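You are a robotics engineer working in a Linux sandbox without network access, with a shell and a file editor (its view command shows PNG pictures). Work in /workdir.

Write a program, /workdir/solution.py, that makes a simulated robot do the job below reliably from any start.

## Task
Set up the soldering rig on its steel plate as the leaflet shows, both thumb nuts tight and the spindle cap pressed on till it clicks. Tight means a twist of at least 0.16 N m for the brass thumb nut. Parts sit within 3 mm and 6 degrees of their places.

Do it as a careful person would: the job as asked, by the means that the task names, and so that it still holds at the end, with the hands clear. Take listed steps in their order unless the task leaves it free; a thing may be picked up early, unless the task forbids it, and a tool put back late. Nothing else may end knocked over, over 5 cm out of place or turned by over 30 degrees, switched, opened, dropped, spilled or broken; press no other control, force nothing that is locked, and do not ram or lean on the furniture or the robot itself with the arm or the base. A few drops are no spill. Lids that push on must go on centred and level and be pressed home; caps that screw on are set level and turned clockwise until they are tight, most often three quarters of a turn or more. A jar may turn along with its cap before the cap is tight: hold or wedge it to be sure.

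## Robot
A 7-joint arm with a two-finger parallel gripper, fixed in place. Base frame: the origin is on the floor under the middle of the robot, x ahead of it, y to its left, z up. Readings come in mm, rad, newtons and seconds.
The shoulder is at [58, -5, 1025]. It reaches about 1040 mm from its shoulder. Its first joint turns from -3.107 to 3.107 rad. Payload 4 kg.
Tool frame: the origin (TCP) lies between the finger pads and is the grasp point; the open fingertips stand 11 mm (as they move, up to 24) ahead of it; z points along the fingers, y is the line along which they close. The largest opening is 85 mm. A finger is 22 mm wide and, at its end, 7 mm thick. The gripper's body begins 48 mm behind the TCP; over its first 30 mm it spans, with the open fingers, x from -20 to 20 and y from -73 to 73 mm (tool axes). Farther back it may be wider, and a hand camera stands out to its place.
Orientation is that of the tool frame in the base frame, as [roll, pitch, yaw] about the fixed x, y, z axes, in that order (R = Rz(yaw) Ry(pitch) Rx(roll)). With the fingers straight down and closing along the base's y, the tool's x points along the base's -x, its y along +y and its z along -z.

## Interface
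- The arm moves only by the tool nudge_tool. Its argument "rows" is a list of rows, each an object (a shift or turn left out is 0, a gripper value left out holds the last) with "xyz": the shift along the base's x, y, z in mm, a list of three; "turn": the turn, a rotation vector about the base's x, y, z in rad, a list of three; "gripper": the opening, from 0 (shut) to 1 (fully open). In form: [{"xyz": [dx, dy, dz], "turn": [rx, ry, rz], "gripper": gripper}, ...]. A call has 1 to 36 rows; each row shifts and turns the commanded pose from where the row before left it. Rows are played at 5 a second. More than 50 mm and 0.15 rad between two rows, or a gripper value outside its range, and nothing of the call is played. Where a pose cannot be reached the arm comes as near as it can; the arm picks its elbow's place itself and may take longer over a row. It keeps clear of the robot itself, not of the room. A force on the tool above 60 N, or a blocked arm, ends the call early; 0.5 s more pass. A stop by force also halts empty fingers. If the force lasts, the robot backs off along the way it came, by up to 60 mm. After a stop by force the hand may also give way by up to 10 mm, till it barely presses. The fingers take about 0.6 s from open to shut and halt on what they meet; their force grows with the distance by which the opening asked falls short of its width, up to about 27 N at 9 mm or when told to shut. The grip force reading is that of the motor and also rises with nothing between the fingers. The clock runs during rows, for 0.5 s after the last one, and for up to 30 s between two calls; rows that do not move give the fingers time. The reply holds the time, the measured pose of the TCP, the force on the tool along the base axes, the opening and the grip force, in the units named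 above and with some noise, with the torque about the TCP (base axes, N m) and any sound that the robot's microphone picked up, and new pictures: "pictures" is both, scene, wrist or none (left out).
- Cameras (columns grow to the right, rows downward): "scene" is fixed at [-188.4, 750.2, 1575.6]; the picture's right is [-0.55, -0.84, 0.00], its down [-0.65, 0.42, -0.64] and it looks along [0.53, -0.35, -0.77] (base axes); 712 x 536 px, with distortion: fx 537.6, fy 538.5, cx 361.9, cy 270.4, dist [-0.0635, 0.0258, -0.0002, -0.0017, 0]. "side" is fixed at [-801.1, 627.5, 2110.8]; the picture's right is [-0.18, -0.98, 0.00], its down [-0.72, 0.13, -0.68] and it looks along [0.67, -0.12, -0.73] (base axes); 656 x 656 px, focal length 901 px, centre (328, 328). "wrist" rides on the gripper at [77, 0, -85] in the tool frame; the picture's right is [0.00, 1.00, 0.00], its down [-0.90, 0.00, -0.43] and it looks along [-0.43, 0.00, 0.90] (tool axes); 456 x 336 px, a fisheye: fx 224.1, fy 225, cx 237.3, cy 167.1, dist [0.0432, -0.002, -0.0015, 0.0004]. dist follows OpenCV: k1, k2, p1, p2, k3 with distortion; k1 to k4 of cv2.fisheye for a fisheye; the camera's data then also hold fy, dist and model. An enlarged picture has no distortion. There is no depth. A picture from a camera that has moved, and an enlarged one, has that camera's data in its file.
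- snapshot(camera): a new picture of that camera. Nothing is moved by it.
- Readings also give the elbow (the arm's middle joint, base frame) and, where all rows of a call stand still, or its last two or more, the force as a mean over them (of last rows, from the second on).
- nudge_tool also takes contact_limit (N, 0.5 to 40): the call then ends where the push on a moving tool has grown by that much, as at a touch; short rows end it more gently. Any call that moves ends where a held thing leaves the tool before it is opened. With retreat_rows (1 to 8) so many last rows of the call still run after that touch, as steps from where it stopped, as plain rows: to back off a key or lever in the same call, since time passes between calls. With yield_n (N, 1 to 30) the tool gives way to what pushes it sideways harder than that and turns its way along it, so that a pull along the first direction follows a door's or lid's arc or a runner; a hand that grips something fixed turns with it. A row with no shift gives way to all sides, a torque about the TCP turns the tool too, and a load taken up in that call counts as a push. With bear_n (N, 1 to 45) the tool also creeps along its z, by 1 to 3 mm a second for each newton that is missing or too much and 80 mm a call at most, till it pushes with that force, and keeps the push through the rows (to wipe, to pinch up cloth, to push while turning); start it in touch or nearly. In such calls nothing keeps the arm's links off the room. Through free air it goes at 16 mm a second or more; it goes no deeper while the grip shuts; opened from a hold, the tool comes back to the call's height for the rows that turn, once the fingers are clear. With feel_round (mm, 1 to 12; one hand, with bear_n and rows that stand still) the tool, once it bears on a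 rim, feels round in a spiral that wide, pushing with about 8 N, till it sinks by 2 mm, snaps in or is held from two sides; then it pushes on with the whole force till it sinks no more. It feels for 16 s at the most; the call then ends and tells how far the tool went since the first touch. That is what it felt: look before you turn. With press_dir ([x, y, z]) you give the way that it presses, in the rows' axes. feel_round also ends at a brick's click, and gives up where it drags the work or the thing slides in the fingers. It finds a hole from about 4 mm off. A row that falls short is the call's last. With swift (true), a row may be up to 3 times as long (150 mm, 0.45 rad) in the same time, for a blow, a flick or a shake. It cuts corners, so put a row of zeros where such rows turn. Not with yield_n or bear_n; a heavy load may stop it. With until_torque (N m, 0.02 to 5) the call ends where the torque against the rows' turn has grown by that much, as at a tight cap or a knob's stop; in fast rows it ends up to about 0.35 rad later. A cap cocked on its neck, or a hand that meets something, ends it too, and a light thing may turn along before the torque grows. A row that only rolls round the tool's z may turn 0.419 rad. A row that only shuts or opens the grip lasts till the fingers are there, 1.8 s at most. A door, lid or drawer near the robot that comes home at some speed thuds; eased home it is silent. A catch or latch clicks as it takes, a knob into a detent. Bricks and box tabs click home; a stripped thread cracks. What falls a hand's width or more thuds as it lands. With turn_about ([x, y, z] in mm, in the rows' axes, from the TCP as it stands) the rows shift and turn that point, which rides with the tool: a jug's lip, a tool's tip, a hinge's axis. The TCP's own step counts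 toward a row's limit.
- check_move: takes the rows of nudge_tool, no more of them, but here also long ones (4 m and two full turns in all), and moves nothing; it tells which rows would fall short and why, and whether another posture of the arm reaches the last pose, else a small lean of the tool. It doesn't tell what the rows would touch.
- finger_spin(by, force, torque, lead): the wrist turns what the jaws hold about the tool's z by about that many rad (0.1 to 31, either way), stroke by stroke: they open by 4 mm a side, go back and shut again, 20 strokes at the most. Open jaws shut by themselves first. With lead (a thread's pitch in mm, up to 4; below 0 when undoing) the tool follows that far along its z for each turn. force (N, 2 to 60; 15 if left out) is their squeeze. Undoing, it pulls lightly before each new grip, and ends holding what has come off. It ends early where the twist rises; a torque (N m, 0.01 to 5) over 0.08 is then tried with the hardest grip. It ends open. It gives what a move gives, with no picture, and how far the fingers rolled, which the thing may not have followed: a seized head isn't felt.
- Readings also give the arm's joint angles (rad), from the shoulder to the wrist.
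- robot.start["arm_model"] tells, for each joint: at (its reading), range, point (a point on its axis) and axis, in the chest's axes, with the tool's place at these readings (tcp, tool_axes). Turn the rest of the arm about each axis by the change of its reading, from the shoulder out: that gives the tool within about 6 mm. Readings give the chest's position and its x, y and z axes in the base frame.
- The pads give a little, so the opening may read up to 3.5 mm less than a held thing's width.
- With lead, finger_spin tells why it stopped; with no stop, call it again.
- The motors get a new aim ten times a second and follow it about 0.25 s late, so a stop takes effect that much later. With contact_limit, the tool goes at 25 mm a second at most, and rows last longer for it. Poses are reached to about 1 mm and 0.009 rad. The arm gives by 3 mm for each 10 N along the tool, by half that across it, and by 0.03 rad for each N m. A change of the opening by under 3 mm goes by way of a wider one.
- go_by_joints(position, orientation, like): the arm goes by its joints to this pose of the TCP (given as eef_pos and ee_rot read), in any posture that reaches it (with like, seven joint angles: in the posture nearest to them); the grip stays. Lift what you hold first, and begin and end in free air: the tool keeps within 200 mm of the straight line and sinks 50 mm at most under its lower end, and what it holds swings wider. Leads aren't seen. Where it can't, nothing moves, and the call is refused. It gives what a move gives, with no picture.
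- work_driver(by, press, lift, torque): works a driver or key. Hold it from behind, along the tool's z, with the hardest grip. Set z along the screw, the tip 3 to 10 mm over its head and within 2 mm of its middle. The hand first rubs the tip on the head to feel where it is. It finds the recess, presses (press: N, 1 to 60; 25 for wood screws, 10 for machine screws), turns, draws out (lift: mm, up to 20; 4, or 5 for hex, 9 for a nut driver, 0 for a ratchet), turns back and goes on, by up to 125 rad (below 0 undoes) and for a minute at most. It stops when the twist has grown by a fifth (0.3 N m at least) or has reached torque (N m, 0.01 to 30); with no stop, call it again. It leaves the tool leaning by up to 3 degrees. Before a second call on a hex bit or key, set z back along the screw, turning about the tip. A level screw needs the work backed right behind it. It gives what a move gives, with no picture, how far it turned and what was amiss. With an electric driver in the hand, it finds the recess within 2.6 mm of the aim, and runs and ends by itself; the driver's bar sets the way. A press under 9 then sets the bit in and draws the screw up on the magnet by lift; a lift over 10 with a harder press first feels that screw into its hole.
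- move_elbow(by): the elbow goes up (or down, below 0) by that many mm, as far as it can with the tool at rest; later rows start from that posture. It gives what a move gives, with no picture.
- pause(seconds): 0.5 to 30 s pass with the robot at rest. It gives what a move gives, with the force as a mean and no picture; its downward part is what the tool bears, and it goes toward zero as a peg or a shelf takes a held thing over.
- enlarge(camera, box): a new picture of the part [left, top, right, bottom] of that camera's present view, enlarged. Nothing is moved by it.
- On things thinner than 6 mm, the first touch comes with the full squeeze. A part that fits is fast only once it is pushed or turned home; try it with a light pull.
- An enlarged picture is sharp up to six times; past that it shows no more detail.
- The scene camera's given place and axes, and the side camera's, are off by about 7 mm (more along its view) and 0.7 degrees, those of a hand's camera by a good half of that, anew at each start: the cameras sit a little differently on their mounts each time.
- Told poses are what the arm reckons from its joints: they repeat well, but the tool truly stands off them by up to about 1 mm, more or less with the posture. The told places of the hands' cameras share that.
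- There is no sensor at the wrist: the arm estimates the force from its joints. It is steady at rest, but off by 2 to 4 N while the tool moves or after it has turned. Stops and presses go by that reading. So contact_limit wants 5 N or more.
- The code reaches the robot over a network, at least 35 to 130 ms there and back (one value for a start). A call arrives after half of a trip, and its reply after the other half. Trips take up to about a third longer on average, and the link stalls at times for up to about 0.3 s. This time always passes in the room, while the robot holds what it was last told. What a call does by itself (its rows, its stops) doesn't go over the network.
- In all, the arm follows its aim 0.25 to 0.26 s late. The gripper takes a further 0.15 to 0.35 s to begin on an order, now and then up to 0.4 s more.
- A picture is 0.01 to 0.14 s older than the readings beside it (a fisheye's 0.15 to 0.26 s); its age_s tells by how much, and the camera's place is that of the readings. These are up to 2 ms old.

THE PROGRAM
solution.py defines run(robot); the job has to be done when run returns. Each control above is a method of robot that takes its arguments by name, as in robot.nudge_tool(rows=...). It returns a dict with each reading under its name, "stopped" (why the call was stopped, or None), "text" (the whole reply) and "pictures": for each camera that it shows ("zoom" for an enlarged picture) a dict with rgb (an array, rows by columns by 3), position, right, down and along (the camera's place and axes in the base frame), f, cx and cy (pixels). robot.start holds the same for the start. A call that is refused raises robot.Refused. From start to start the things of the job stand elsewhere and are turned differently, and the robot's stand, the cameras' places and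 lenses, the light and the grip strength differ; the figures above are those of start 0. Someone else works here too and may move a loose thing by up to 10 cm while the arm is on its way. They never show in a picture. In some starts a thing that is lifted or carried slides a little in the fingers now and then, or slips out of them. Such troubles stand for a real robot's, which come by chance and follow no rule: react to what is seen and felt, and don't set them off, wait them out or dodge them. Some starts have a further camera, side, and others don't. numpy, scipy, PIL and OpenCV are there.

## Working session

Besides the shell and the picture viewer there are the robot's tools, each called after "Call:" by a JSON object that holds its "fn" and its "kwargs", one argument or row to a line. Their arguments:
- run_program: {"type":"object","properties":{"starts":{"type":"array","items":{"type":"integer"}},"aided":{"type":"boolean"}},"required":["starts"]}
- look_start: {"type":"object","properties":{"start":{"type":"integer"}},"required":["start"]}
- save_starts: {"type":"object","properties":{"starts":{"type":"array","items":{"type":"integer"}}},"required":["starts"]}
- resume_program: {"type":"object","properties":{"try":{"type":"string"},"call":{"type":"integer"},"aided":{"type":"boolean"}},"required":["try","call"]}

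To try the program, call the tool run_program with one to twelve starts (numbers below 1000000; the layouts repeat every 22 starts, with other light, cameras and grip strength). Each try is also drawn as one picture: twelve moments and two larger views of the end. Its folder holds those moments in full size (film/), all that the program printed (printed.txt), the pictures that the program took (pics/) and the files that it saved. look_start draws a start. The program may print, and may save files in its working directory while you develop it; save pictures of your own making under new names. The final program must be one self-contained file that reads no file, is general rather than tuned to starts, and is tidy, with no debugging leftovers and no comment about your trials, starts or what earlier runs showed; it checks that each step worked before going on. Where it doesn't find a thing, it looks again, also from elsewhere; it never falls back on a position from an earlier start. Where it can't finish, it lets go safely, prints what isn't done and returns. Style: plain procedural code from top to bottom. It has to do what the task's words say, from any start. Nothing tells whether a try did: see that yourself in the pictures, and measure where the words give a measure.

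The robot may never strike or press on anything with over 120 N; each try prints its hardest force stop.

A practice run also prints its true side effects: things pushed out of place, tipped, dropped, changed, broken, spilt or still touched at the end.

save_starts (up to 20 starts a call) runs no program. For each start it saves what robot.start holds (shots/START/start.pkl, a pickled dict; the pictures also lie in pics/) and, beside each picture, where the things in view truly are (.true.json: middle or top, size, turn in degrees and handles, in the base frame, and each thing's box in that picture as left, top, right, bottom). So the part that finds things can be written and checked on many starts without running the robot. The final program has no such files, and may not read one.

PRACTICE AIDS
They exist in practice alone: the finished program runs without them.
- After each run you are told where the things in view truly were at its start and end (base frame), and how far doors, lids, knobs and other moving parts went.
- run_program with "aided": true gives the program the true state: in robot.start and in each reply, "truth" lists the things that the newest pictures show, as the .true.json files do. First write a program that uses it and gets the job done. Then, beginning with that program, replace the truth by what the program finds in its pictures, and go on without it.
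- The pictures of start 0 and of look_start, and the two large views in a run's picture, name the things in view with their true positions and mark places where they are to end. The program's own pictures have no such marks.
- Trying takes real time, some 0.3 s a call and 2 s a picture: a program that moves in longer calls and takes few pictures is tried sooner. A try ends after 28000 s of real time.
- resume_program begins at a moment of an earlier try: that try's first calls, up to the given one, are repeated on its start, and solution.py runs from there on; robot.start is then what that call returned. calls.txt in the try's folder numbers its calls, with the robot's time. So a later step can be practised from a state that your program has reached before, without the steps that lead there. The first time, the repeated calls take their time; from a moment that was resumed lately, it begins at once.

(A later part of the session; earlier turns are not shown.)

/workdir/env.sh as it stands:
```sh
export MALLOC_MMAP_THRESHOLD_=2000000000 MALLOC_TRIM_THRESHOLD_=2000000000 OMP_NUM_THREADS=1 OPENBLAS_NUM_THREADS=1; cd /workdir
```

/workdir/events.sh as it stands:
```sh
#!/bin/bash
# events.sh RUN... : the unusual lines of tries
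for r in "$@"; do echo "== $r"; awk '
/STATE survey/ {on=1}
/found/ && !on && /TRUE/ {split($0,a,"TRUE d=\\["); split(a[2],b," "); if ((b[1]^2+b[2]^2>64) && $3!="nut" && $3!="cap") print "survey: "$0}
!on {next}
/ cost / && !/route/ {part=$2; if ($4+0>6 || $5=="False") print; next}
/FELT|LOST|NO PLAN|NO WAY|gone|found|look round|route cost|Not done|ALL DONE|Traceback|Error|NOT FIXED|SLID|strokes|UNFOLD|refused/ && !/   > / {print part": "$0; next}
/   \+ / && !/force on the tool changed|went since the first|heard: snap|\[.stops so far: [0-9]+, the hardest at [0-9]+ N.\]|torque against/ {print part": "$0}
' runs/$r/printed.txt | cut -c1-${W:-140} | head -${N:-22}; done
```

```bash
. /workdir/env.sh; cat src/55_plan.py
```

```text
# ---------------------------------------------------------------- choosing grips and ways

# Where each part is gripped: x along it, the way the fingers close, its width there, the height of the fingertips
# and of the top of the gripped faces above its underside, and how much less this grip is liked.
SITES = {"spacer": [(0, 90, 16, 4, 18, 0)],
         "carrier": [(0, 90, 56, -7, 5.8, 0), (0, 90, 56, -1.2, 5.8, 2), (35, 90, 56, -1.2, 5.8, 6), (51.3, 90, 31.5, 6, 9, 12)],
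         "board": [(0, 90, 49, -4.2, 1.6, 0), (0, 90, 49, -1.2, 1.6, 8), (25, 90, 49, -1.2, 1.6, 11), (-25, 90, 49, -1.2, 1.6, 11)],
         "clamp": [(-5.8, 90, 13.9, 0.6, 7.8, 0), (7, 0, 32, 1, 7.8, 6)],
         "nut": [(0, 90, 24, 3, 12.7, 0)],
         "cradle": [(0, 90, 28, 0.8, 7.8, 0), (0, 0, 80, 0.8, 7.8, 3)],
         "dish": [(0, 90, 54.2, 4.6, 12.5, 0), (0, 0, 54.2, 4.6, 12.5, 0)],
         "jar": [(0, 90, 34.6, 14, 38, 0), (0, 90, 34.6, 24, 38, 0.5)],
         "tin": [(0, 90, 46.2, 9, 22.7, 0)],
         "sponge": [(0, 90, 47, 7.5, 16.5, 0), (0, 0, 47, 7.5, 16.5, 0)],
         "spindle": [(0, 90, 8, 30, 51, 0)],
         "spool": [(0, 90, 50, 1, 28, 0)],
         "cap": [(0, 90, 18, 3, 12, 0)],
         "iron": [(-27, 90, 19, 3, 13.4, 0), (-45, 90, 19, 3, 13.4, 0.7)]}
# These are brought only to so far above their seats: the board and the sponge, where the fingertips would meet what
# lies round them; the nut and the cap, where screwing and pressing begin.
DROPS = {"board": 3.8, "sponge": 3.5, "nut": 4.8, "cap": 3.4}
TILTS = np.radians(sorted(range(-55, 56, 5), key=abs))
# How far each open finger may stand off a part, and how much less that is liked.
GAPS = ((6, 0), (3, 0.4), (1.5, 3))
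REVERSIBLE = ("spacer", "spool", "sponge")
# Costs of a hand pose or a plan: up to the first it is easy, from the second on it will not do.
EASY, HOPELESS = 10, 60
BY_FEEL = dict(contact_limit=12)


@functools.cache
def hand_points(width):
    """Points on the outside of the hand at this opening, in the tool frame, and the room that each of them wants."""
    tip, y = fingertip(width), width / 2

    def sheet(x, low, high, z, step):
        spans = [np.linspace(a, b, int((b - a) / step) + 2) for a, b in (x, (low, high))]
        return np.stack(np.meshgrid(*spans, z), -1).reshape(-1, 3)

    pads = np.r_[sheet((-9, 9), y, y + 6.6, tip, 7), sheet((-11, 11), y, y + 6.8, [tip - 2, tip - 10], 7)]
    links = np.concatenate([sheet((-13, 13), y + out - 8, y + out, tip - back, 9)
                            for back, out in ((18, 15), (27, 20), (35, 24), (48, 31))])
    body = np.concatenate([sheet((-20, 20), 0, max(y + 31, 62), [-48, -80], 21), sheet((40, 102), 0, 25, [-70, -125], 21),
                           *(ring(48, 48, 48, z)[:18:3] for z in range(-78, -360, -40))])
    room = np.repeat([3.0, 5.0, 14.0], [len(pads), len(links), len(body)])
    half = np.r_[pads, links, body]
    return np.r_[half, half * [1, -1, 1]], np.r_[room, room]


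def lowest(hand, width):
    """The height of the finger pads' lowest corner."""
    corners = itertools.product((-9, 9), (-width / 2, width / 2), [fingertip(width)])
    return apply(hand, list(corners))[:, 2].min()


def grip_at(site, turn, tilt, roll=0.0):
    """The hand's pose in a part's frame that grips it at a site, turned about its upright and tilted.

    A hand that also leans to the side holds the part across its corners, with the lower fingertip at its foot.
    """
    x, way, width, tips, top, _ = site
    hand = pose(turn=(roll, 0, 0)) @ pose(turn=(0, tilt, 0)) @ DOWN
    pad = apply(hand, np.stack(np.meshgrid(np.arange(-11, 12), 0, fingertip(width) - np.arange(37)), -1).reshape(-1, 3))
    rise = (1 if roll else tips) - lowest(hand, width)
    touching = pad[pad[:, 2] + rise < top]
    aside = -np.tan(roll) * (rise - (top + 1) / 2)
    return flat(x, 0, 0, np.radians(way - 90) + turn) @ moved(hand, (-touching[:, 0].mean(), aside, rise))


def rolls_at(site):
    """How the hand may lean to the side at a site: not at all, or so far that the higher fingertip still reaches it."""
    roll = min(np.arcsin(np.clip((site[4] - 5) / site[2], 0, 1)), 0.3)
    return (0, roll, -roll) if roll > 0.1 else (0,)


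def spread_out(hands, points):
    """The places of points on the hand, for each of these hand poses."""
    return points @ hands[:, :3, :3].transpose(0, 2, 1) + hands[:, None, :3, 3]


def trouble(hands, width, gap, clearance):
    """How badly these hand poses suit the arm and what stands round them."""
    points, room = map(np.concatenate, zip(hand_points(min(width + 2 * gap, 85)), hand_points(width)))
    spots = spread_out(hands, points)
    spots[..., 2] += 3.8 - 0.76 * room
    short = np.clip(1 - clearance(spots) / room, 0, 3).max(1)
    high = hands.copy()
    high[:, 2, 3] = np.maximum(high[:, 2, 3] + 50, TABLE + 110)
    effort = np.maximum(strain(hands), strain(high))
    return 6 * short ** 3 + effort ** 2 + 400 * np.maximum(effort - 1, 0) + 10 * (effort > 1)


def alike(name, T):
    """All poses in which a part stands as it does at T."""
    count = SYMMETRY[name] or 72
    return np.array([T @ flat(0, 0, 0, 2 * np.pi * k / count) for k in range(count)])


def upside_down(name):
    return pose((0, 0, SHAPES[name]["corners"][:, 2].max()), (np.pi, 0, 0))


def way_to_pick(thing, grip, width, clearance):
    """The best use of a grip on a thing as it lies: its cost, the hand's pose, the thing's pose in the hand."""
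    poses = alike(thing["name"], thing["pose"])
    if thing["name"] in REVERSIBLE:
        poses = np.r_[poses, poses @ upside_down(thing["name"])]
    elif lean_of(thing["pose"]) > 2:
        grip = upside_down(thing["name"]) @ grip
    hands = poses @ grip
    usable = (np.abs(hands[:, 2, 1]) < 0.45) & (hands[:, 2, 2] < -0.55)
    if not usable.any():
        return dict(cost=np.inf)
    poses, hands, rises = poses[usable], hands[usable], 0
    slant = hands[:, 2, 1]
    if lean_of(thing["pose"]) > 0.05:
        floor = max(corners_of(thing)[:, 2].min(), TABLE)
        rises = np.maximum(floor + 1 - np.array([lowest(hand, width) for hand in hands]), 0)
        hands[:, :3, 3] += ([0, 0, 1] - slant[:, None] * hands[:, :3, 1]) * (rises / (1 - slant ** 2))[:, None]
    costs = np.array([trouble(pose((0, 0, 1.2)) @ hands, width, gap, clearance) + dislike for gap, dislike in GAPS])
    costs += 3 * (1 - hands[:, 2, 2] ** 2) + 30 * slant ** 2 + (rises / 4) ** 2
    for other in thing["blocked"]:
        costs += 8 * ((hands[:, :3, :3] * other[:3, :3]).sum((1, 2)) > 1 + 2 * np.cos(0.2))
    gap, k = np.unravel_index(costs.argmin(), costs.shape)
    return dict(cost=costs.min(), hand=hands[k], held=inv(hands[k]) @ poses[k], width=width, gap=GAPS[gap][0])


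def free_spot(thing):
    """A clear piece of table within easy reach, on which a thing can be set down to be gripped anew."""
    middle = stance(now["bearing"], 520, 0, 0)[:3, 3]
    x, y = np.meshgrid(*(m + np.arange(-400, 400, 4.0) for m in middle[:2]))
    free = 4 * signed_distance((heights_round(middle, 400, 4.0, thing) > 0) | ~room_at("table", x, y))
    high = 4 * signed_distance(room_at("room", x, y) > 50)
    merit = np.minimum(free, 55) + 0.3 * np.minimum(high, 150) - 0.1 * np.abs(distance_out((x, y)) - 520)
    return np.array([x.flat[merit.argmax()], y.flat[merit.argmax()], TABLE])


def lying_at(name, spot, turn=np.eye(4)):
    """The poses in which a part, turned so, can be set down on a spot."""
    rest = resting(SHAPES[name], turn)
    return np.array([flat(*spot, yaw) @ rest for yaw in np.arange(72) * np.pi / 36])


def way_to_put(goals, held, width, clearance, slack=0.0):
    """The best of these goals for a thing that is held so: its cost and the goal, raised where the fingers need it."""
    hands = goals @ inv(held)
    if hands[0, 2, 2] > -0.55:
        return np.inf, None
    raised = max(TABLE + 0.7 - lowest(hands[0], width), 0)
    costs = trouble(pose((0, 0, raised + slack)) @ hands, width, 3, clearance)
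    return costs.min() + raised, pose((0, 0, raised)) @ goals[costs.argmin()]


def plan_move(thing, seat):
    """The best grip for taking a thing to its seat; or, if none serves for both ends, to a free spot on the table.

    There it is stood upright; one that lies upside down is first laid on its side.
    """
    name, best = thing["name"], dict(cost=np.inf)
    at_pick = clearance_near(thing["pose"][:3, 3], thing)
    upright, overturned = lean_of(thing["pose"]) < 0.2, lean_of(thing["pose"]) > 2 and name not in REVERSIBLE
    for detour in (0, 5):
        if detour > best["cost"] or (detour and best["cost"] < HOPELESS and (name == "board" or "set aside" in thing)):
            break
        spot = free_spot(thing) if detour else seat[:3, 3]
        goals = lying_at(name, spot) if detour else alike(name, moved(seat, (0, 0, DROPS.get(name, 0))))
        at_goal = clearance_near(spot, thing)
        dislike_of_tilt = 0.3
        if name == "nut" and not detour:
            dislike_of_tilt = 20 if strain(goals @ grip_at(SITES[name][0], 0, 0)).min() < 1 or not upright else 1
        leaning = detour and SYMMETRY[name] and lean_of(thing["pose"]) < 0.05
        grips = [(site, turn, roll) for site in SITES[name] for turn in ((0, np.pi) if SYMMETRY[name] else (0,))
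                 for roll in (rolls_at(site) if leaning else (0,))]
        for tilt, (site, turn, roll) in itertools.product(TILTS, grips):
            cost = detour + site[5] + 3 * tilt ** 2 + (tilt != 0) * dislike_of_tilt + 2 * (roll != 0)
            pick = way_to_pick(thing, grip_at(site, turn, tilt, roll), site[2], at_pick) if cost < best["cost"] else best
            if cost + pick["cost"] < best["cost"]:
                if overturned and detour:
                    closing, along = pick["held"][1:3, :3]
                    quarter = np.pi / 2 * closing * -np.sign(np.cross(closing, along)[2])
                    goals = lying_at(name, spot, pose(turn=quarter))
                more, goal = way_to_put(goals, pick["held"], site[2], at_goal)
                if cost + pick["cost"] + more < best["cost"]:
                    best = dict(pick, cost=cost + pick["cost"] + more, goal=goal, direct=not detour)
    return best


def route(goal, step):
    """The best way from above the hand's pose to above the goal, as poses about a step apart.

    Also tells whether that way, and the goal itself, are clear.
    """
    points = hand_points(round(now["width"]))[0]
    held = [thing for thing in things if "held" in thing]
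    for thing in held:
        points = np.r_[points, apply(thing["held"], SHAPES[thing["name"]]["corners"][::3])]
    middle = stance(now["bearing"], 550, 0, 0)[:3, 3]
    heights = cv2.dilate(heights_round(middle, 750, 3.0, *held).astype(np.float32), disc(7))
    a, b = stance_of(now["hand"]), stance_of(goal)

    def way(level, turning_place, lean, step):
        ends = np.maximum([a, b], np.where(np.arange(6) == 2, level, -np.inf))
        between = [np.r_[turning_place, ends[:, 2].mean(), end[3], lean * end[4:]] for end in ends] if turning_place else []
        return np.array(swing([ends[0], *between, ends[1]], step))

    def headroom(hands):
        spots = spread_out(hands, points)
        column, row = np.moveaxis(((spots[..., :2] - middle[:2] + 750) / 3).round().astype(int).clip(0, 499), -1, 0)
        return spots[..., 2] - TABLE - heights[row, column]

    least, best = np.inf, None
    places = [(), a[:2], b[:2], (a + b)[:2] / 2, (now["bearing"], 520), ((a[0] + b[0]) / 2, 520)]
    options = [(tuple(place), 1) for place in places] + [(place, 0) for place in places[4:] if abs(a[4]) + abs(b[4]) > 0.3]
    for rise, option in itertools.product((0, 15, 30, 45, 65, 90, 130, 180), options):
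        if rise < least:
            hands = way(min(a[2], b[2]) + rise, *option, 15)
            cost = rise + len(hands) + 20 * (headroom(hands) < 12).sum() + 3000 * max(strain(hands).max() - 1, 0)
            if cost < least:
                least, best = cost, (min(a[2], b[2]) + rise, *option)
    now["route cost"] = least #D
    return way(*best, step), headroom(way(*best, 15)).min() > 3, headroom(goal[None]).min() > 3


def straighten(robot):
    """Bring the arm back into its usual posture, high over the middle of the work place."""
    home = stance(now["bearing"], 480, SURVEY_HEIGHT, -np.pi / 2)
    say("  UNFOLD", now["joints"]) #D
    for shift in ([0, 0, 1], [1, 1, 1]):
        play(robot, straight(now["hand"], moved(now["hand"], (home - now["hand"])[:3, 3] * shift)), rest=2)
    unfold(robot, home)


def travel(robot, goal):
    """Go up, over and down to a pose, by feel where the way is not clear. Tells whether the hand got there."""
    step = 30 if any("held" in thing for thing in things) else 45
    for _ in range(2):
        over, way_clear, goal_clear = route(goal, step)
        if now["route cost"] > 200 or not way_clear or not goal_clear: say("  route cost", now["route cost"], way_clear, goal_clear) #D
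        if over[0][2, 3] > now["hand"][2, 3] + 3 and not play(robot, straight(now["hand"], over[0], step)):
            return False
        if not play(robot, rows_along(over), **({} if way_clear else BY_FEEL)):
            return False
        if close_to(now["hand"], over[-1], 15, 0.12):
            play(robot, straight(now["hand"], goal, step), rest=2, **({} if goal_clear else BY_FEEL))
            return close_to(now["hand"], goal, 6, 0.05)
        straighten(robot)
    return False
```

```bash
. /workdir/env.sh; cat src/60_survey.py
```

```text
# ---------------------------------------------------------------- surveying the table

KIT = ["spacer", "spacer", "carrier", "board", "clamp", "clamp", "nut", "nut", "cradle", "dish", "jar", "tin", "sponge",
       "spindle", "spool", "cap", "iron"]
# Bearing from the middle of the work place (degrees), distance out, and tilt (degrees) of the hand for a survey.
STATIONS = [(-12, 460, -22), (-8, 600, 0), (8, 500, 0), (24, 600, 0), (40, 540, 0)]
# These parts wait on stands: their heights, and the colour round them.
STANDS = {"carrier": (14, "ground"), "board": (16, "wood"), "clamp": (13, "wood")}
SMALL = ("nut", "spacer", "cap")
SURVEY_HEIGHT = 1060.0
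COARSE, FINE = (3, 2, 1.3, 0.9, 0.6, 0.5), (2, 1.3, 0.9, 0.6, 0.4, 0.3, 0.2)
ASIDES = (0, 6, -8, 25)
# Scores from which a place is worth a closer look, from which a part counts as seen, and from which it is beyond doubt.
WORTH_A_LOOK, PLAUSIBLE, SURE = 0.05, 0.11, 0.2


def survey(robot, aside):
    """Pictures of the whole work place from high above."""
    views = []
    for offset, out, tilt in STATIONS:
        way = now["bearing"] + np.radians(offset + aside)
        goal = stance(way, out, SURVEY_HEIGHT, -np.pi / 2, np.radians(tilt))
        if "room" not in now and (now["joints"][1] < 0 or abs(now["joints"][2]) > 1.5):
            unfold(robot, goal)
        if "room" in now:
            travel(robot, goal)
        else:
            play(robot, rows_along(swing([stance_of(now["hand"]), stance_of(goal)], 45)), rest=2)
        left, right = (-20, -360) if tilt else (160, -140)
        for r in (330, 570, 810):
            corners = [(r + k, y, TABLE) for k in (-150, 150) for y in (left, right)]
            views.append(look(robot, apply(flat(*SHOULDER[:2], 0, way), corners)))
    return views


def look_at_fingers(robot):
    views = []
    for width in (49, 85):
        set_opening(robot, width)
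        tip = fingertip(width)
        corners = itertools.product((-14, 14), (-width / 2 - 10, width / 2 + 10), (tip - 40, tip + 3))
        views.append(look(robot, apply(now["hand"], list(corners))))
    return views


def calibrate(finger_views, views=(), plate=None):
    """Find how the camera sits on the hand, from the finger pads and from the plate as seen from several places."""
    def mount(x):
        return pose(x[:3], x[3:6])

    terms = [(view, SHAPES["pad"], lambda x, w=view["width"], side=side: inv(CAMERA_MOUNT @ mount(x)) @ pad_pose(w + x[6], side), ())
             for view in finger_views for side in (1, -1)]
    terms += [(view, SHAPES["plate"], lambda x, T=view["told"]: inv(T @ mount(x)) @ moved(plate["pose"], x[7:10], (0, 0, x[10])), ())
              for view in views]
    x = fit(terms, np.array([5, 5, 5, 0.007, 0.007, 0.007, 0.15, 4, 4, 0.7, 0.02]), (6, 4, 3, 2, 1.5, 1, 0.7, 0.5, 0.3, 0.2))
    now["mount error"] = mount(x)
    if plate:
        plate["pose"] = moved(plate["pose"], x[7:10], (0, 0, x[10]))


def play_of(thing, shift):
    """How far a loose thing's pose may be off: one that stands upright stays so, and at its height."""
    if lean_of(thing["pose"]) > 0.05:
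        return shift, shift, 3, 0.3, 0.3, 0.2
    return shift, shift, 0.5, 0, 0, 0.1 * (SYMMETRY[thing["name"]] > 0)


def score_of(views, thing):
    """A thing's agreement with the pictures. A small toppled part must also not be a piece of something else."""
    doubtful = lean_of(thing["pose"]) > 0.2 and thing["name"] in SMALL
    thing["spill"] = spill(views, thing) if doubtful else 0 #D
    return agreement(views, thing) * (np.exp(-12 * max(spill(views, thing) - 0.06, 0)) if doubtful else 1)


def candidates(views, name, middle, radius, floors, toppled=False):
    """Poses at which the pictures show a part, each with its score."""
    turns = toppled_turns(name) if toppled else upright_turns(name)
    small = np.ptp(SHAPES[name]["corners"], axis=0)[:2].max() < 35
    found = []
    for T in guesses(views, name, turns, middle, radius, floors, 6 if small else 3):
        centre = apply(T, SHAPES[name]["corners"]).mean(0)
        for flip in (0, np.pi) if SYMMETRY[name] == 1 and not toppled else (0,):
            thing = dict(name=name, pose=pose(centre, (0, 0, flip)) @ pose(-centre) @ T)
            refine(views, [thing], play_of(thing, 3), (6, 4) * (name == "plate") + COARSE)
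            found.append(dict(thing, score=score_of(views, thing)))
    return found


def middle_of(thing):
    corners = SHAPES[thing["name"]]["corners"]
    return apply(thing["pose"], (corners.max(0) + corners.min(0)) / 2)


def overlap(a, b):
    """Whether the middle of one thing lies within the other."""
    def inside(one, other):
        corners = SHAPES[other["name"]]["corners"]
        spot = apply(inv(other["pose"]), middle_of(one))
        top = PLATE_TOP - 3 if other["name"] == "plate" else corners[:, 2].max()
        return (spot > corners.min(0) - 5).all() and (spot < np.r_[corners.max(0)[:2], top] + 5).all()
    return inside(a, b) or inside(b, a)


def missing():
    names = list(KIT)
    for thing in things[1:]:
        names.remove(thing["name"])
    return names


def loose():
    return [thing for thing in things[1:] if "seated" not in thing and "held" not in thing]


def rig():
    return things[:1] + [thing for thing in things if "seated" in thing]


def forget(thing):
    things[:] = [other for other in things if other is not thing]


def merit_of(thing):
    """A find's score, lessened where it is toppled or hemmed in by clutter."""
    merit = thing["score"] * (1 - 0.3 * (lean_of(thing["pose"]) > 0.2) - 0.2 * abs(np.sin(2 * lean_of(thing["pose"]))))
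    corners, ways = corners_of(thing), ring(1, 1, 1, 0)
    halo = corners[(ways @ corners.T).argmax(1)] + 16 * ways
    merit *= np.mean(room_at("remoteness", *halo.T[:2]) < 10) ** 2
    if "first room" in now and room_at("first room", *middle_of(thing)[:2]) > corners_of(thing)[:, 2].min() - TABLE + 3:
        merit *= 0.5
    return merit


def doubts_about(thing):
    """How often a close look found nothing at a thing's place."""
    return sum(norm(middle_of(thing) - middle_of(other)) < 8 for other in now["refuted"])


def find_missing(views, middle, radius, least, names=KIT, any_way_up=True, hints=()):
    """Search the pictures for the parts whose places are not known."""
    found = list(hints)
    for name in dict.fromkeys(name for name in missing() if name in names):
        floors = [(0, "ground"), (8, "wood")] + [(PLATE_TOP, "steel")] * ("first room" in now)
        if any_way_up and name not in ("carrier", "board"):
            found += candidates(views, name, middle, radius, floors, toppled=True)
        if name in STANDS:
            floors = [STANDS[name]] + floors * any_way_up
        found += candidates(views, name, middle, radius, floors)
    for thing in sorted(found, key=lambda thing: -merit_of(thing) * 0.3 ** doubts_about(thing)):
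        rivals = loose() if any(thing is hint for hint in hints) else things
        if (thing["name"] in missing() and thing["score"] > least and doubts_about(thing) < 3
                and merit_of(thing) > WORTH_A_LOOK and not any(overlap(thing, other) for other in rivals)):
            things.append(thing)
            thing.update(disturbed="first room" in now, blocked=thing.get("blocked", []))
            say("found", thing["name"], thing["pose"][:3, 3], np.degrees(lean_of(thing["pose"])), thing["score"], merit_of(thing), true_error(thing)) #D
    DEBUG["found"] = found #D


def best_plate(views, middle, radius):
    found = candidates(views, "plate", middle, radius, [(0, "ground")])
    return max(found, key=lambda thing: thing["score"], default=None)


def get_bearings(robot):
    """Find the plate, the parts and what else stands on the table. Tells whether the plate was found."""
    scene = robot.start["pictures"]["scene"]
    middle = scene["position"] + scene["along"] * (TABLE - scene["position"][2]) / scene["along"][2]
    now.update(bearing=bearing(middle), refuted=[], stands=[], surveys=0, lens=robot.start["pictures"]["wrist"])
    for aside in ASIDES:
        views = survey(robot, aside)
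        now["white"] = np.median([table_colour(view["rgb"]) for view in views], 0)
        finger_views = look_at_fingers(robot)
        calibrate(finger_views)
        plate = best_plate(views, middle, 300)
        if plate:
            calibrate(finger_views, views, plate)
            say("plate", plate["pose"][:3, 3], np.degrees(yaw_of(plate["pose"])), plate["score"], agreement(views, plate)) #D
            if agreement(views, plate) > PLAUSIBLE:
                things.append(plate)
                map_room(views)
                find_missing(views, plate["pose"][:3, 3], 560, PLAUSIBLE, any_way_up=False)
                now["stands"] = [corners_of(thing) for thing in loose() if thing["name"] in STANDS]
                map_room(views)
                if missing():
                    find_missing(views, plate["pose"][:3, 3], 560, WORTH_A_LOOK)
                    map_room(views)
                now["first room"] = now["room"]
                return True
    return False


def rig_support(views):
    """The share of the rig's edges that the pictures confirm."""
    shares, counts = np.transpose([
        support(view, SHAPES[thing["name"]], camera(view) @ thing["pose"], covers(view, [thing]), 0.7)
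        for view in views for thing in rig()])
    return shares @ counts / (counts.sum() + 20)


def look_round(robot, hints=()):
    """Survey the table again: follow the plate if it was moved, and search for the parts that are not where they were."""
    now["surveys"] += 1
    views = survey(robot, ASIDES[now["surveys"] % len(ASIDES)])
    refine(views, rig(), (3, 3, 0.3, 0, 0, 0.02), COARSE)
    say("look round", rig_support(views)) #D
    if rig_support(views) < 0.3:
        plate = best_plate(views, things[0]["pose"][:3, 3], 150)
        if plate and plate["score"] > agreement(views, things[0]):
            change = plate["pose"] @ inv(things[0]["pose"])
            for thing in rig():
                thing["pose"] = change @ thing["pose"]
    for thing in loose():
        refine(views, [thing], play_of(thing, 1), COARSE[2:])
        if agreement(views, thing) < WORTH_A_LOOK:
            say("  gone", thing["name"], agreement(views, thing)) #D
            forget(thing)
    for thing in hints:
        refine(views, [thing], play_of(thing, 1), COARSE[2:])
        fit_aslant(views, thing)
        thing["score"] = score_of(views, thing)
    find_missing(views, things[0]["pose"][:3, 3], 600, WORTH_A_LOOK, hints=hints)
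    map_room(views)
```

```bash
. /workdir/env.sh; cat src/70_handle.py
```

```text
# ---------------------------------------------------------------- picking up and putting down

def look_at(robot, thing, margin):
    corners = corners_of(thing)
    return look(robot, (corners + margin * ring(1, 1, 1, 0)[::4, None]).reshape(-1, 3))


def top_of(thing):
    return corners_of(thing)[:, 2].max()


def lift(robot, rise):
    return play(robot, straight(now["hand"], moved(now["hand"], (0, 0, rise)), 12), rest=2)


def easiest(poses, dislike):
    """The best of these poses for the empty hand, or None if none of them is easy."""
    costs = trouble(poses, now["width"], 0, clearance_near(poses[:, :3, 3].mean(0)))
    return poses[(costs + dislike).argmin()] if costs.min() < EASY else None


def beside(hover):
    """A pose above and beside this one, for a second view."""
    poses = np.array([moved(hover, 70 * way + [0, 0, 50]) for way in ring(1, 1, 1, 0)[::3]])
    side = easiest(poses, -np.abs((poses - hover)[:, :3, 3] @ hover[:3, 1]) / 70)
    return moved(hover, (0, 0, 40)) if side is None else side


def viewpoint(thing):
    """A pose above a thing from which to look at it, or None."""
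    spot = middle_of(thing)
    leans = [(heading, 0) for heading in np.arange(-12, 0) * np.pi / 6] + [(-np.pi, 0.35), (-np.pi, 0.7)]
    poses = np.array([stance(bearing(spot), distance_out(spot) - (85 + rise) * tilt,
                             max(top_of(thing), TABLE + 50) + rise, heading, tilt)
                      for rise in (45, 90, 150) for heading, tilt in leans])
    turns = np.array([norm(turn_between(now["hand"], T)) for T in poses])
    return easiest(poses, poses[:, 2, 2] + poses[:, 2, 3] / 20 + 0.1 * turns)


def fit_aslant(views, thing):
    """Let a thing lean, and lie higher or lower, if that suits the pictures much better."""
    before = thing["pose"], agreement(views, thing)
    refine(views, [thing], (3, 3, 5, 0.15, 0.15, 0.1 * (SYMMETRY[thing["name"]] > 0)), (6, 4, 3) + FINE)
    say("  aslant", before[1], agreement(views, thing), (thing["pose"] - before[0])[:3, 3], np.degrees(turn_between(before[0], thing["pose"]))) #D
    if agreement(views, thing) < 1.25 * before[1] + 0.02:
        thing["pose"] = before[0]


def borne_out(view, thing, T=None):
    """The share of a thing's edges that a picture confirms, at its pose or another."""
    T = thing["pose"] if T is None else T
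    return support(view, SHAPES[thing["name"]], camera(view) @ T, covers(view, [thing]))[0]


def fit_up_or_down(view, thing, rises, margin, spread, frame=np.eye(4)):
    """Fit a thing near its pose or, if that is better by a margin, at one of these heights above. Gives the edges' share."""
    other = max((moved(thing["pose"], (0, 0, rise)) for rise in rises), key=lambda T: borne_out(view, thing, T))
    trials = []
    for start, doubt in ((thing["pose"], 0), (other, margin)):
        thing["pose"] = start
        refine([view], [thing], spread, FINE[2:], frame)
        trials.append((borne_out(view, thing) - doubt, thing["pose"]))
    say("  up or down" + " SLID" * int(trials[1][0] > trials[0][0]), trials[0][0], trials[1][0], (trials[1][1] - trials[0][1])[:3, 3]) #D
    share, thing["pose"] = max(trials, key=lambda trial: trial[0])
    return share


def inspect(robot, thing, hover):
    """Look closely at a thing from two sides, ending above it. Tells whether it lies as it was thought to."""
    before = thing["pose"]
    views = []
    for goal in (beside(hover), hover):
        arrived = travel(robot, goal)
        views.append(look_at(robot, thing, 14))
    refine(views, [thing], play_of(thing, 3), (4, 3) + FINE)
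    if thing["disturbed"]:
        fit_aslant(views, thing)
    say("  two views", six(thing["pose"] @ inv(before))[3:], (thing["pose"] - before)[:3, 3], "z", thing["pose"][2, 3] - TABLE, agreement(views[:1], thing)) #D
    refine(views[1:], [thing], play_of(thing, 1) * np.array([1, 1, 0.1, 0.2, 0.2, 1]), FINE[2:])
    score = score_of(views[1:], thing)
    say("  near view", (thing["pose"] - before)[:3, 3], score, np.array(thing["why"]), true_error(thing)); show(views[1], [thing], "pick_" + thing["name"]) #D
    unsure = lean_of(thing["pose"]) > 0.2 and "searched" not in thing
    if unsure or score < (0.3 if thing["name"] in SMALL or thing["disturbed"] else PLAUSIBLE):
        forget(thing)
        views[1] = look_at(robot, thing, 45)
        thing["score"] = 1.2 * score_of(views, thing)
        find_missing(views, before[:3, 3], 50, 0.1, [thing["name"]], hints=[thing] * int(score > 0.1))
        things[-1]["searched"] = True
        if things[-1] is not thing:
            now["refuted"] += [thing] * (things[-1]["name"] != thing["name"] or not overlap(things[-1], thing))
            return False
    return arrived and close_to(before, thing["pose"], 5, 0.06)


def refute(thing):
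    forget(thing)
    now["refuted"].append(thing)


def take_stock(robot):
    """Look closely at the doubtful finds, and again for what is missing, so that the hand knows what to keep clear of."""
    for _ in range(16):
        doubtful = [thing for thing in loose() if merit_of(thing) < SURE and "checked" not in thing]
        if doubtful:
            doubtful[0]["checked"] = True
            hover = viewpoint(doubtful[0])
            say("check", doubtful[0]["name"], doubtful[0]["pose"][:3, 3], merit_of(doubtful[0]), None if hover is None else hover[2, 3]) #D
            if hover is not None:
                inspect(robot, doubtful[0], hover)
        elif missing() and now["surveys"] < 3:
            look_round(robot)
        else:
            return


def grip(robot, thing, plan, hand):
    """Go down to a thing and grip it. Tells whether the fingers found it."""
    above = now["hand"]
    play(robot, straight(above, moved(hand, (0, 0, above[2, 3] - hand[2, 3] - 15))), rest=1)
    play(robot, straight(now["hand"], hand, 3), contact_limit=8)
    say("  down", six(inv(hand) @ now["hand"]), now["force"]) #D
    if now["hand"][2, 3] < hand[2, 3] + 2.5:
        play(robot, [dict(gripper=0)], rest=2)
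        say("  gripped", now["width"], plan["width"], six(inv(hand) @ now["hand"]), now["force"]) #D
        if -4.5 < now["width"] - plan["width"] < 2.5:
            shift = (inv(now["hand"]) @ hand @ plan["held"] - plan["held"])[:3, 3] * [1, 0, 1]
            thing.update(held=moved(plan["held"], shift), gripped=moved(plan["held"], shift), width=now["width"])
            return True
        set_opening(robot, plan["width"] + 2 * plan["gap"])
    lift(robot, above[2, 3] - now["hand"][2, 3])
    thing["disturbed"] = True
    thing["blocked"].append(hand)
    return False


def in_fingers(thing):
    return now["width"] > thing["width"] - 4


def still_held(robot, thing):
    """Check that a thing is still in the hand, and find how it lies there: as gripped, slid down, or turned."""
    play(robot, [], rest=2)
    if not in_fingers(thing):
        say("  LOST", now["width"]) #D
        forget(thing)
        return False
    view = look_at(robot, thing, 10)
    say("  as gripped", now["width"] - thing["width"], true_error(thing)) #D
    thing["pose"] = gripped = now["hand"] @ thing["gripped"]
    share = fit_up_or_down(view, thing, -np.arange(1.5, 9), 0.05, (0.5, 0.1, 0.25, 0.005, 0.02, 0.005), now["hand"])
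    if share < 0.62:
        straight_pose, thing["pose"] = thing["pose"], gripped
        refine([view], [thing], (5, 0.1, 5, 0.005, 0.3, 0.005), (6, 4, 3) + FINE, now["hand"])
        say("  turned" + " SLID" * int(borne_out(view, thing) > share + 0.2), borne_out(view, thing), true_error(thing)) #D
        if borne_out(view, thing) < share + 0.2:
            thing["pose"] = straight_pose
    thing["held"] = inv(now["hand"]) @ thing["pose"]
    say("  in hand", (thing["held"] - thing["gripped"])[:3, 3], np.degrees(turn_between(thing["gripped"], thing["held"]))[1], share, true_error(thing)) #D
    show(view, [thing], "hand_" + thing["name"]) #D
    return True


def carry(robot, thing, goal):
    """Take a held thing to a pose. Tells whether it is still in the hand."""
    for _ in range(3):
        travel(robot, goal @ inv(thing["held"]))
        if not still_held(robot, thing):
            return False
        if close_to(thing["pose"], goal, 3, 0.05):
            break
    return True


def find_rig(robot, spot):
    """Find the plate and what stands on it anew, from where the hand is. Tells whether it is there."""
    view = look(robot, spot + ring(100, 100, 100, 0))
    before = things[0]["pose"]
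    level = flat(*before[:2, 3], TABLE, yaw_of(before)) @ inv(before)
    for thing in rig():
        thing["pose"] = level @ thing["pose"]
    refine([view], rig(), (2, 2, 0.5, 0.001, 0.001, 0.003), FINE)
    say("  rig", (things[0]["pose"] - before)[:3, 3], np.degrees(turn_between(before, things[0]["pose"])), rig_support([view]), true_error(things[0])); show(view, rig() + [t for t in things if "held" in t], "rig") #D
    return rig_support([view]) > 0.25


def lower(robot, thing, goal, depth):
    """Bring a held thing from above to a pose, by feel for the last part. Tells whether it went in."""
    hand = goal @ inv(thing["held"])
    slide = np.clip((hand - goal @ inv(thing["gripped"]))[2, 3], 0, 9)
    near_enough = 3.5 if thing["name"] in ("board", "sponge") else 1.5
    for rise in (depth + 6, depth + 2.5):
        play(robot, straight(now["hand"], moved(hand, (0, 0, rise))), rest=1)
    say("  aim", (now["hand"] - hand)[:3, 3], now["force"]) #D
    play(robot, straight(now["hand"], moved(hand, (0, 0, -1.5 - slide)), 2.5), contact_limit=9)
    say("  lowered", (now["hand"] - hand)[:3, 3], now["force"]) #D
    short, before = now["hand"][2, 3] - hand[2, 3], np.inf
    while near_enough < short < before - 1.5 and in_fingers(thing):
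        play(robot, [], rest=10, bear_n=10, feel_round=2.5, press_dir=[0, 0, -1])
        say("  FELT", (now["hand"] - hand)[:3, 3], now["force"]) #D
        short, before = now["hand"][2, 3] - hand[2, 3], short
    return in_fingers(thing) and short < max(near_enough, min(depth - 2.5, 5))


def let_go(robot, thing):
    set_opening(robot, thing["width"] + 7)
    del thing["held"]
    lift(robot, top_of(thing) - lowest(now["hand"], now["width"]) + 25)


def set_aside(robot, thing, goal=None):
    """Put a held thing down on a free spot of the table."""
    if goal is None:
        spot = free_spot(thing)
        turn = np.eye(4) if lean_of(thing["pose"]) < 0.2 else thing["pose"]
        goal = way_to_put(lying_at(thing["name"], spot, turn), thing["held"], thing["width"], clearance_near(spot, thing))[1]
    if carry(robot, thing, moved(goal, (0, 0, 20))):
        hand = goal @ inv(thing["held"])
        play(robot, straight(now["hand"], moved(hand, (0, 0, 8))), rest=1)
        play(robot, straight(now["hand"], moved(hand, (0, 0, -1)), 1.5), contact_limit=6)
        let_go(robot, thing)
        thing["pose"] = moved(goal, (0, 0, TABLE - apply(goal, SHAPES[thing["name"]]["corners"])[:, 2].min()))
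        thing["set aside"] = True
```

```bash
. /workdir/env.sh; cat src/80_job.py
```

```text
# ---------------------------------------------------------------- the job

# The leaflet's steps: the part, what it goes on, its seat there, and from how high above that it is guided.
STEPS = [("spacer", "plate", flat(*STUDS[0], 10), 41), ("spacer", "plate", flat(*STUDS[1], 10), 41),
         ("carrier", "plate", flat(-38, -48, 28), 23),
         ("board", "carrier", flat(0, 0, 5.8), 4),
         ("clamp", "plate", flat(*STUDS[0], 33.8), 17), ("clamp", "plate", flat(*STUDS[1], 33.8, np.pi), 17),
         ("nut", "plate", flat(*STUDS[0], 42.6), 4), ("nut", "plate", flat(*STUDS[1], 42.6), 4),
         ("cradle", "plate", flat(38, 72, 10), 8), ("dish", "plate", flat(-84, 22, 10), 4),
         ("jar", "plate", flat(62, 22, 10), 7), ("tin", "plate", flat(-8, 22, 10), 7),
         ("sponge", "plate", flat(-84, 22, 13.3), 10),
         ("spindle", "plate", flat(86, -44, 14.1), 11),
         ("spool", "spindle", flat(0, 0, 13.4), 41),
         ("cap", "spindle", flat(0, 0, 46.1), 5),
         ("iron", "plate", flat(2.8, 72, 35.9, np.pi), 12)]


def spin_tight(robot):
    """Run a held nut down its stud with an upright hand, and try it again a little harder. Tells whether it is tight."""
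    start = now["hand"][2, 3] #D
    for _ in range(5):
        reply = note(robot.finger_spin(by=20, lead=1, torque=0.24, force=15))
        say("  spun", reply["fingers rolled"], now["hand"][2, 3] - start) #D
        if reply["stopped"]:
            reply = note(robot.finger_spin(by=4, torque=0.29, force=15))
            say("  spun again", reply["fingers rolled"], reply["stopped"]) #D
            return True
    return False


def stroke_tight(robot, thing):
    """Run a held nut down its stud with a leaning hand, in strokes about the stud, until the fingers slip on it.

    Tells whether it is tight, as shown by the twist that lets go whenever the fingers open.
    """
    axis, hand = flat(*thing["pose"][:2, 3], 0), now["hand"]
    hands = np.array([axis @ flat(0, 0, 0, 0.08 * k) @ inv(axis) @ hand for k in range(14, -15, -1)])
    blocked = np.r_[True, trouble(hands, thing["width"], 4, clearance_near(hand[:3, 3], thing)) > 4, True]
    hands = hands[min(14 - np.argmax(blocked[14::-1]), 12):max(15 + np.argmax(blocked[16:]), 17)]
    say("  strokes", len(hands), np.degrees(stance_of(hand)[3:])) #D
    turned, twists = 0.0, []
    while turned < 70:
        first = np.argmin([norm(turn_between(now["hand"], T)) for T in hands])
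        sunk = np.minimum(turned + 0.08 * np.arange(len(hands) - first), 32) / (2 * np.pi)
        play(robot, rows_along([moved(T, (0, 0, -depth)) for T, depth in zip(hands[first:], sunk)]), rest=4)
        turned += 0.08 * (len(sunk) - 1)
        twist = now["torque"][2]
        set_opening(robot, thing["width"] + 8)
        twists.append(twist - now["torque"][2])
        say("  stroke", turned, twists[-1]) #D
        if turned > 46 and np.mean(twists[-5:]) > 0.035:
            return True
        play(robot, rows_along([now["hand"], *(moved(T, (0, 0, -sunk[-1])) for T in hands[-2::-1])]), rest=1)
        play(robot, straight(now["hand"], moved(hands[0], (0, 0, -sunk[-1]))), rest=1)
        play(robot, [dict(gripper=0)], rest=1)
    return False


def tighten(robot, thing):
    return spin_tight(robot) if now["hand"][2, 2] < -np.cos(0.05) else stroke_tight(robot, thing)


def press_home(robot):
    """Press the held cap down until it clicks. Tells whether it did."""
    for limit in (15, 22, 30):
        if "snap" not in now["heard"]:
            play(robot, straight(now["hand"], moved(now["hand"], (0, 0, -7 - 0.5 * limit)), 1), contact_limit=limit)
            say("  pressed", now["hand"][2, 3], now["force"], now["heard"]) #D
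    return "snap" in now["heard"]


def sits_right(robot, thing):
    """Look at a thing that was just put on its seat. Tells whether it is there."""
    find_rig(robot, thing["pose"][:3, 3])
    before, view = thing["pose"], look_at(robot, thing, 10)
    fit_up_or_down(view, thing, np.arange(4, 13, 1.5), 0.12, (1, 1, 0.3, 0.01, 0.01, 0.03 * (SYMMETRY[thing["name"]] > 0)))
    say("  placed", (thing["pose"] - before)[:3, 3], np.degrees(turn_between(before, thing["pose"])), agreement([view], thing), np.array(thing["why"]), true_error(thing)); show(view, [thing], "placed_" + thing["name"]) #D
    level = moved(before, (thing["pose"] - before)[:3, 3] * [1, 1, 0], turn_between(before, thing["pose"]) * [0, 0, 1])
    fit_aslant([view], thing)
    seen = agreement([view], thing) > 0.07 and close_to(before, thing["pose"], 3, 0.06)
    if seen:
        thing["pose"] = level
    return seen


def fix(robot, thing, target):
    """Tighten or press home a held thing that is on its seat, let go of it and check it. Tells whether all is well."""
    now["heard"] = ""
    name = thing["name"]
    fast = tighten(robot, thing) if name == "nut" else press_home(robot) if name == "cap" else True
    let_go(robot, thing)
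    thing.update(pose=min(alike(name, target), key=lambda T: norm(turn_between(T, thing["pose"]))), seated=True)
    if sits_right(robot, thing) and fast:
        return True
    say("  NOT FIXED", fast) #D
    del thing["seated"]
    thing["disturbed"] = True
    return False


def mount(robot, thing, base, seat, depth):
    """Take a held thing to its seat on a base and fix it there. Tells whether that worked."""
    name = thing["name"]
    for _ in range(3):
        goals = alike(name, moved(base["pose"] @ seat, (0, 0, DROPS.get(name, 0))))
        cost, goal = way_to_put(goals, thing["held"], thing["width"], clearance_near(goals[0, :3, 3], thing), slack=2)
        if cost > 1.4 * HOPELESS:
            say("  NO WAY TO PUT", cost) #D
            break
        relative = inv(base["pose"]) @ goal
        if not carry(robot, thing, moved(goal, (0, 0, depth + 12))):
            return False
        if not find_rig(robot, goal[:3, 3]):
            look_round(robot)
            continue
        save_state(f"hover{DEBUG['calls']}") if name in ("nut", "cap") else None #D
        if lower(robot, thing, base["pose"] @ relative, depth):
            return fix(robot, thing, base["pose"] @ seat)
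        lift(robot, depth + 12)
    set_aside(robot, thing)
    return False


def on_seat(thing, target, height):
    """Whether a thing stands on its seat, or at most so high above it."""
    offset = (thing["pose"] - target)[:3, 3]
    return (norm(offset[:2]) < 2.5 and -3 < offset[2] < height
            and min(norm(turn_between(T, thing["pose"])) for T in alike(thing["name"], target)) < 0.07)


def do_step(robot, name, base_name, seat, depth):
    """Carry out one step of the leaflet, trying anew where something goes wrong. Tells whether it is done."""
    base = next(thing for thing in rig() if thing["name"] == base_name)
    if base_name == "carrier":
        base["pose"] = min(alike("carrier", base["pose"]), key=lambda T: norm(turn_between(T, things[0]["pose"])))
    lifted = False
    for _ in range(14):
        target = base["pose"] @ seat
        choice = [thing for thing in loose() if thing["name"] == name]
        if not choice:
            look_round(robot, [dict(name=name, pose=target)] * lifted)
            continue
        thing = min(choice, key=lambda thing: lean_of(thing["pose"]) - 9 * (norm((thing["pose"] - target)[:2, 3]) < 20))
        before, plan = thing["pose"], plan_move(thing, target)
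        if plan["cost"] > HOPELESS:
            say(name, "NO PLAN", plan["cost"], thing["pose"][:3, 3], true_error(thing)) #D
            hover = viewpoint(thing)
            if hover is None or inspect(robot, thing, hover):
                if hover is not None and name not in ("nut", "cap") and on_seat(thing, target, 2):
                    thing["seated"] = True
                    return True
                refute(thing)
            continue
        say(name, "cost", plan["cost"], plan["direct"], "gap", plan["gap"], "pick", np.degrees(stance_of(plan["hand"])[3:]), "place", np.degrees(stance_of(plan["goal"] @ inv(plan["held"]))[3:])) #D
        set_opening(robot, plan["width"] + 2 * plan["gap"])
        rise = top_of(thing) - lowest(plan["hand"], plan["width"]) + 20
        hover = moved(plan["hand"], (0, 0, rise))
        if not inspect(robot, thing, hover):
            thing["blocked"] += [hover] * (not close_to(now["hand"], hover, 6, 0.05))
            continue
        if name not in ("nut", "cap") and on_seat(thing, target, 2):
            thing["seated"] = True
            return True
        started = name in ("nut", "cap") and on_seat(thing, target, 6)
        if not grip(robot, thing, plan, thing["pose"] @ inv(before) @ plan["hand"]):
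            continue
        if started:
            if fix(robot, thing, target):
                return True
            continue
        lift(robot, rise)
        lifted = True
        if still_held(robot, thing):
            if not plan["direct"]:
                set_aside(robot, thing, plan["goal"])
            elif mount(robot, thing, base, seat, depth):
                return True
    return False


def stand_clear(robot):
    """Put down whatever is still in the hand, and take the hand up and away."""
    for thing in things:
        if "held" in thing:
            depth = corners_of(thing)[:, 2].min() - TABLE + 2
            play(robot, straight(now["hand"], moved(now["hand"], (0, 0, -depth)), 4), contact_limit=7)
            let_go(robot, thing)
    if "room" in now:
        travel(robot, stance(now["bearing"], 520, SURVEY_HEIGHT, -np.pi / 2))


def run(robot):
    robot = Counting(robot) #D
    done = 0
    try:
        import cProfile; profile = cProfile.Profile(); profile.enable() #D
        note(robot.start)
        if "RESUME" in globals(): #D
            DEBUG["calls"], n_, t_ = pickle.load(open("/workdir/runs/%s/state_%s.pkl" % RESUME, "rb")); now.update(n_); things[:] = t_ #D
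            now["room"] = now["room"].astype(float); done = RESUME[1] + 1 if RESUME[1] != "survey" else 0; note(robot.start) #D
            for t in things: t.setdefault("blocked", []) #D
            now.setdefault("surveys", 0) #D
        if "RESUME" in globals() or get_bearings(robot): #R if get_bearings(robot):
            take_stock(robot) if "RESUME" not in globals() else None #R take_stock(robot)
            save_state("survey") #D
            while done < len(STEPS) and do_step(robot, *STEPS[done]):
                save_state(done) #D
                done += 1
                if done == globals().get("LAST"): break #D
        stand_clear(robot)
    except robot.Refused as refusal:
        print("The robot refused a move:", refusal)
        stand_clear(robot)
    except Exception: #D
        import traceback; print(traceback.format_exc()) #D
    if done < len(STEPS):
        print("Not done:", ", ".join(step[0] for step in STEPS[done:]))
    else: #D
        print("ALL DONE", time.process_time()) #D
    profile.disable(); profile.dump_stats("profile.out") #D
    print(" " * 2500) #D
```

```bash
. /workdir/env.sh; sed -i 's/FELT|LOST/DROPPED|FAILED|check |FELT|LOST/' events.sh; W=170 N=70 ./events.sh 028_start58 028_start59
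```

```text
== 028_start58
board: [124]   DROPPED board 3 [348.57 374.57 831.89] 73.76
board: [127]   LOST 0.0
board: [152] look round 0.45
board: [177] look round 0.45
board: [202] look round 0.48
board: [227] look round 0.46
board: [252] look round 0.45
board: [277] look round 0.45
board: [302] look round 0.49
board: [327] look round 0.46
board: [352] look round 0.45
board: [377] look round 0.46
board: [402] look round 0.49
board: [427] look round 0.46
board: [452] look round 0.45
board: [452] FAILED board
cradle: [467]   DROPPED cradle 22 [487.36 406.48 831.61] 76.25
cradle: [470]   LOST 0.0
cradle: [495] look round 0.45
cradle: [520] look round 0.48
cradle: [545] look round 0.45
cradle: [545] found cradle [520.63 441.48 740.21] 0.0 0.06 0.06 TRUE d=[ 3.4  3.5 -3.9] tilt=90/0
cradle: [553] found cradle [514.88 428.62 753.81] 89.94 0.25 0.17 TRUE d=[0.4 1.  0.2] tilt=90/90
cradle: [553] cradle NO PLAN 1207.11 [514.88 428.62 753.81] TRUE d=[0.4 1.  0.2] tilt=90/90
cradle: [560] found cradle [514.69 428.7  753.12] 89.95 0.27 0.19 TRUE d=[0.6 0.9 0.9] tilt=90/90
cradle: [585] look round 0.44
cradle: [610] look round 0.45
cradle: [610] found cradle [514.04 429.6  753.29] 89.81 0.24 0.17 TRUE d=[ 1.4 -0.1  0.7] tilt=90/90
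cradle: [610] cradle NO PLAN 1216.05 [514.04 429.6  753.29] TRUE d=[ 1.4 -0.1  0.7] tilt=90/90
cradle: [617] found cradle [518.2  435.94 753.97] 90.41 0.1 0.07 TRUE d=[14.4 24.5  0.2] tilt=90/90
cradle: [617] cradle NO PLAN 146.08 [518.2  435.94 753.97] TRUE d=[14.4 24.5  0.2] tilt=90/90
cradle: [624] found cradle [514.67 429.08 753.16] 89.93 0.28 0.19 TRUE d=[0.7 0.5 0.8] tilt=90/90
cradle: [624] cradle NO PLAN 1216.17 [514.67 429.08 753.16] TRUE d=[0.7 0.5 0.8] tilt=90/90
cradle: [631] found cradle [514.85 428.95 753.14] 90.11 0.29 0.2 TRUE d=[0.5 0.6 0.9] tilt=90/90
cradle: [656] look round 0.48
cradle: [681] look round 0.45
cradle: [706] look round 0.45
cradle: [706] FAILED cradle
dish: [729]   FELT [-1.23 -2.82  6.36] [-1.7 -0.1  6.9]
dish: [740]   FELT [ 0.92 -1.8   5.08] [1.1 2.  9.6]
dish: [741]   FELT [-0.58 -3.2   4.28] [ 1.2 -1.9  8.3]
dish: [752]   FELT [-0.31 -1.09  0.42] [ 0.3 12.   4.9]
cap: Not done ['board', 'clamp', 'clamp', 'nut', 'nut', 'cradle', 'iron'] 933.508619165
== 028_start59
survey: [86] found dish [501.43 170.18 740.  ] 0.0 0.06 0.06 TRUE d=[-482.4  444.8   -0.3] tilt=0/0
carrier: [201]   FELT [ 0.22 -0.28  0.86] [-0.6  1.1  0.2]
board: [220]   DROPPED board 28 [422.57 498.09 831.9 ] 73.97
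board: [223]   LOST 0.0
board: [248] look round 0.46
board: [273] look round 0.49
board: [298] look round 0.45
board: [323] look round 0.48
board: [348] look round 0.46
board: [373] look round 0.48
board: [398] look round 0.45
board: [423] look round 0.48
board: [448] look round 0.46
board: [473] look round 0.49
board: [498] look round 0.45
board: [523] look round 0.49
board: [548] look round 0.45
board: [548] FAILED board
dish: [581] found dish [ 18.83 614.08 739.17] 0.0 0.25 0.13 TRUE d=[0.2 0.9 0.6] tilt=0/0
jar: [615]   DROPPED jar 5 [344.28 499.38 852.8 ] 74.56
jar: [618]   LOST 0.0
jar: [643] look round 0.51
jar: [668] look round 0.5
jar: [693] look round 0.49
jar: [693] found jar [312.72 366.65 756.7 ] 93.43 0.16 0.11 TRUE d=[0.1 2.  1.5] tilt=89/93
[693] jar cost 10.11 True gap 3 pick [-109.26   47.24  -16.91] place [-286.86  -44.99   -0.01]
jar: [698]    + nudge_tool ['the upper arm leant on something, up to 31 N', 'stops so far: 1', 'stopped in row 2: the arm was blocked (upper arm on something outside); th
jar: [700] found jar [312.38 367.38 755.42] 89.07 0.11 0.07 TRUE d=[0.4 1.3 1.3] tilt=89/89
[700] jar cost 8.87 True gap 3 pick [-109.4    47.99  -15.62] place [-287.12  -39.99   -0.01]
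jar: [701]    + nudge_tool ['stops so far: 1']
jar: [702]    + nudge_tool ['stops so far: 1']
jar: [703]    + nudge_tool ['stops so far: 1']
jar: [705]    + nudge_tool ['the upper arm leant on something, up to 19 N', 'stops so far: 1']
jar: [706]    + nudge_tool ['the upper arm leant on something, up to 23 N', 'stops so far: 1']
jar: [708] found jar [312.61 367.29 755.76] 87.41 0.18 0.12 TRUE d=[0.1 1.3 0.3] tilt=89/87
jar: [709]    + nudge_tool ['the upper arm leant on something, up to 9 N', 'stops so far: 1']
jar: [710]    + nudge_tool ['the upper arm leant on something, up to 17 N', 'stops so far: 1']
jar: [711]    + nudge_tool ['the upper arm leant on something, up to 10 N', 'stops so far: 1']
jar: [712]    + nudge_tool ['the upper arm leant on something, up to 6 N', 'stops so far: 1']
jar: [713]    + nudge_tool ['stops so far: 1']
jar: [715]    + nudge_tool ['stops so far: 1']
jar: [716]    + nudge_tool ['stops so far: 1']
jar: [717]    + nudge_tool ['stops so far: 1']
jar: [718]    + nudge_tool ['stops so far: 1']
jar: [719]    + nudge_tool ['stops so far: 1']
jar: [722]    + nudge_tool ['stops so far: 1']
jar: [723]    + nudge_tool ['stops so far: 1']
jar: [724]    + nudge_tool ['stops so far: 1']
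jar: [725]   FELT [1.33 1.5  2.48] [-3.5 -9.3 10.8]
jar: [726]    + nudge_tool ['stops so far: 1']
jar: [727]    + nudge_tool ['stops so far: 1']
tin: [730]    + nudge_tool ['stops so far: 1']
tin: [731]    + nudge_tool ['stops so far: 1']
tin: [732]    + nudge_tool ['stops so far: 1']
tin: [733]    + nudge_tool ['stops so far: 1']
tin: [735]    + nudge_tool ['stops so far: 1']
tin: [736]    + nudge_tool ['stops so far: 1']
tin: [738]    + nudge_tool ['stops so far: 1']
tin: [739]    + nudge_tool ['stops so far: 1']
tin: [740]    + nudge_tool ['stops so far: 1']
tin: [741]    + nudge_tool ['stops so far: 1']
tin: [742]    + nudge_tool ['stops so far: 1']
tin: [744]    + nudge_tool ['stops so far: 1']
tin: [745]    + nudge_tool ['stops so far: 1']
tin: [746]    + nudge_tool ['stops so far: 1']
tin: [747]    + nudge_tool ['stops so far: 1']
tin: [750]    + nudge_tool ['stops so far: 1']
tin: [751]    + nudge_tool ['stops so far: 1']
tin: [753]   FELT [-4.3  -1.31  7.81] [-3.7 -2.4  8.3]
tin: [754]   FELT [ 0.   -3.51  5.51] [3.5 8.9 4.5]
```

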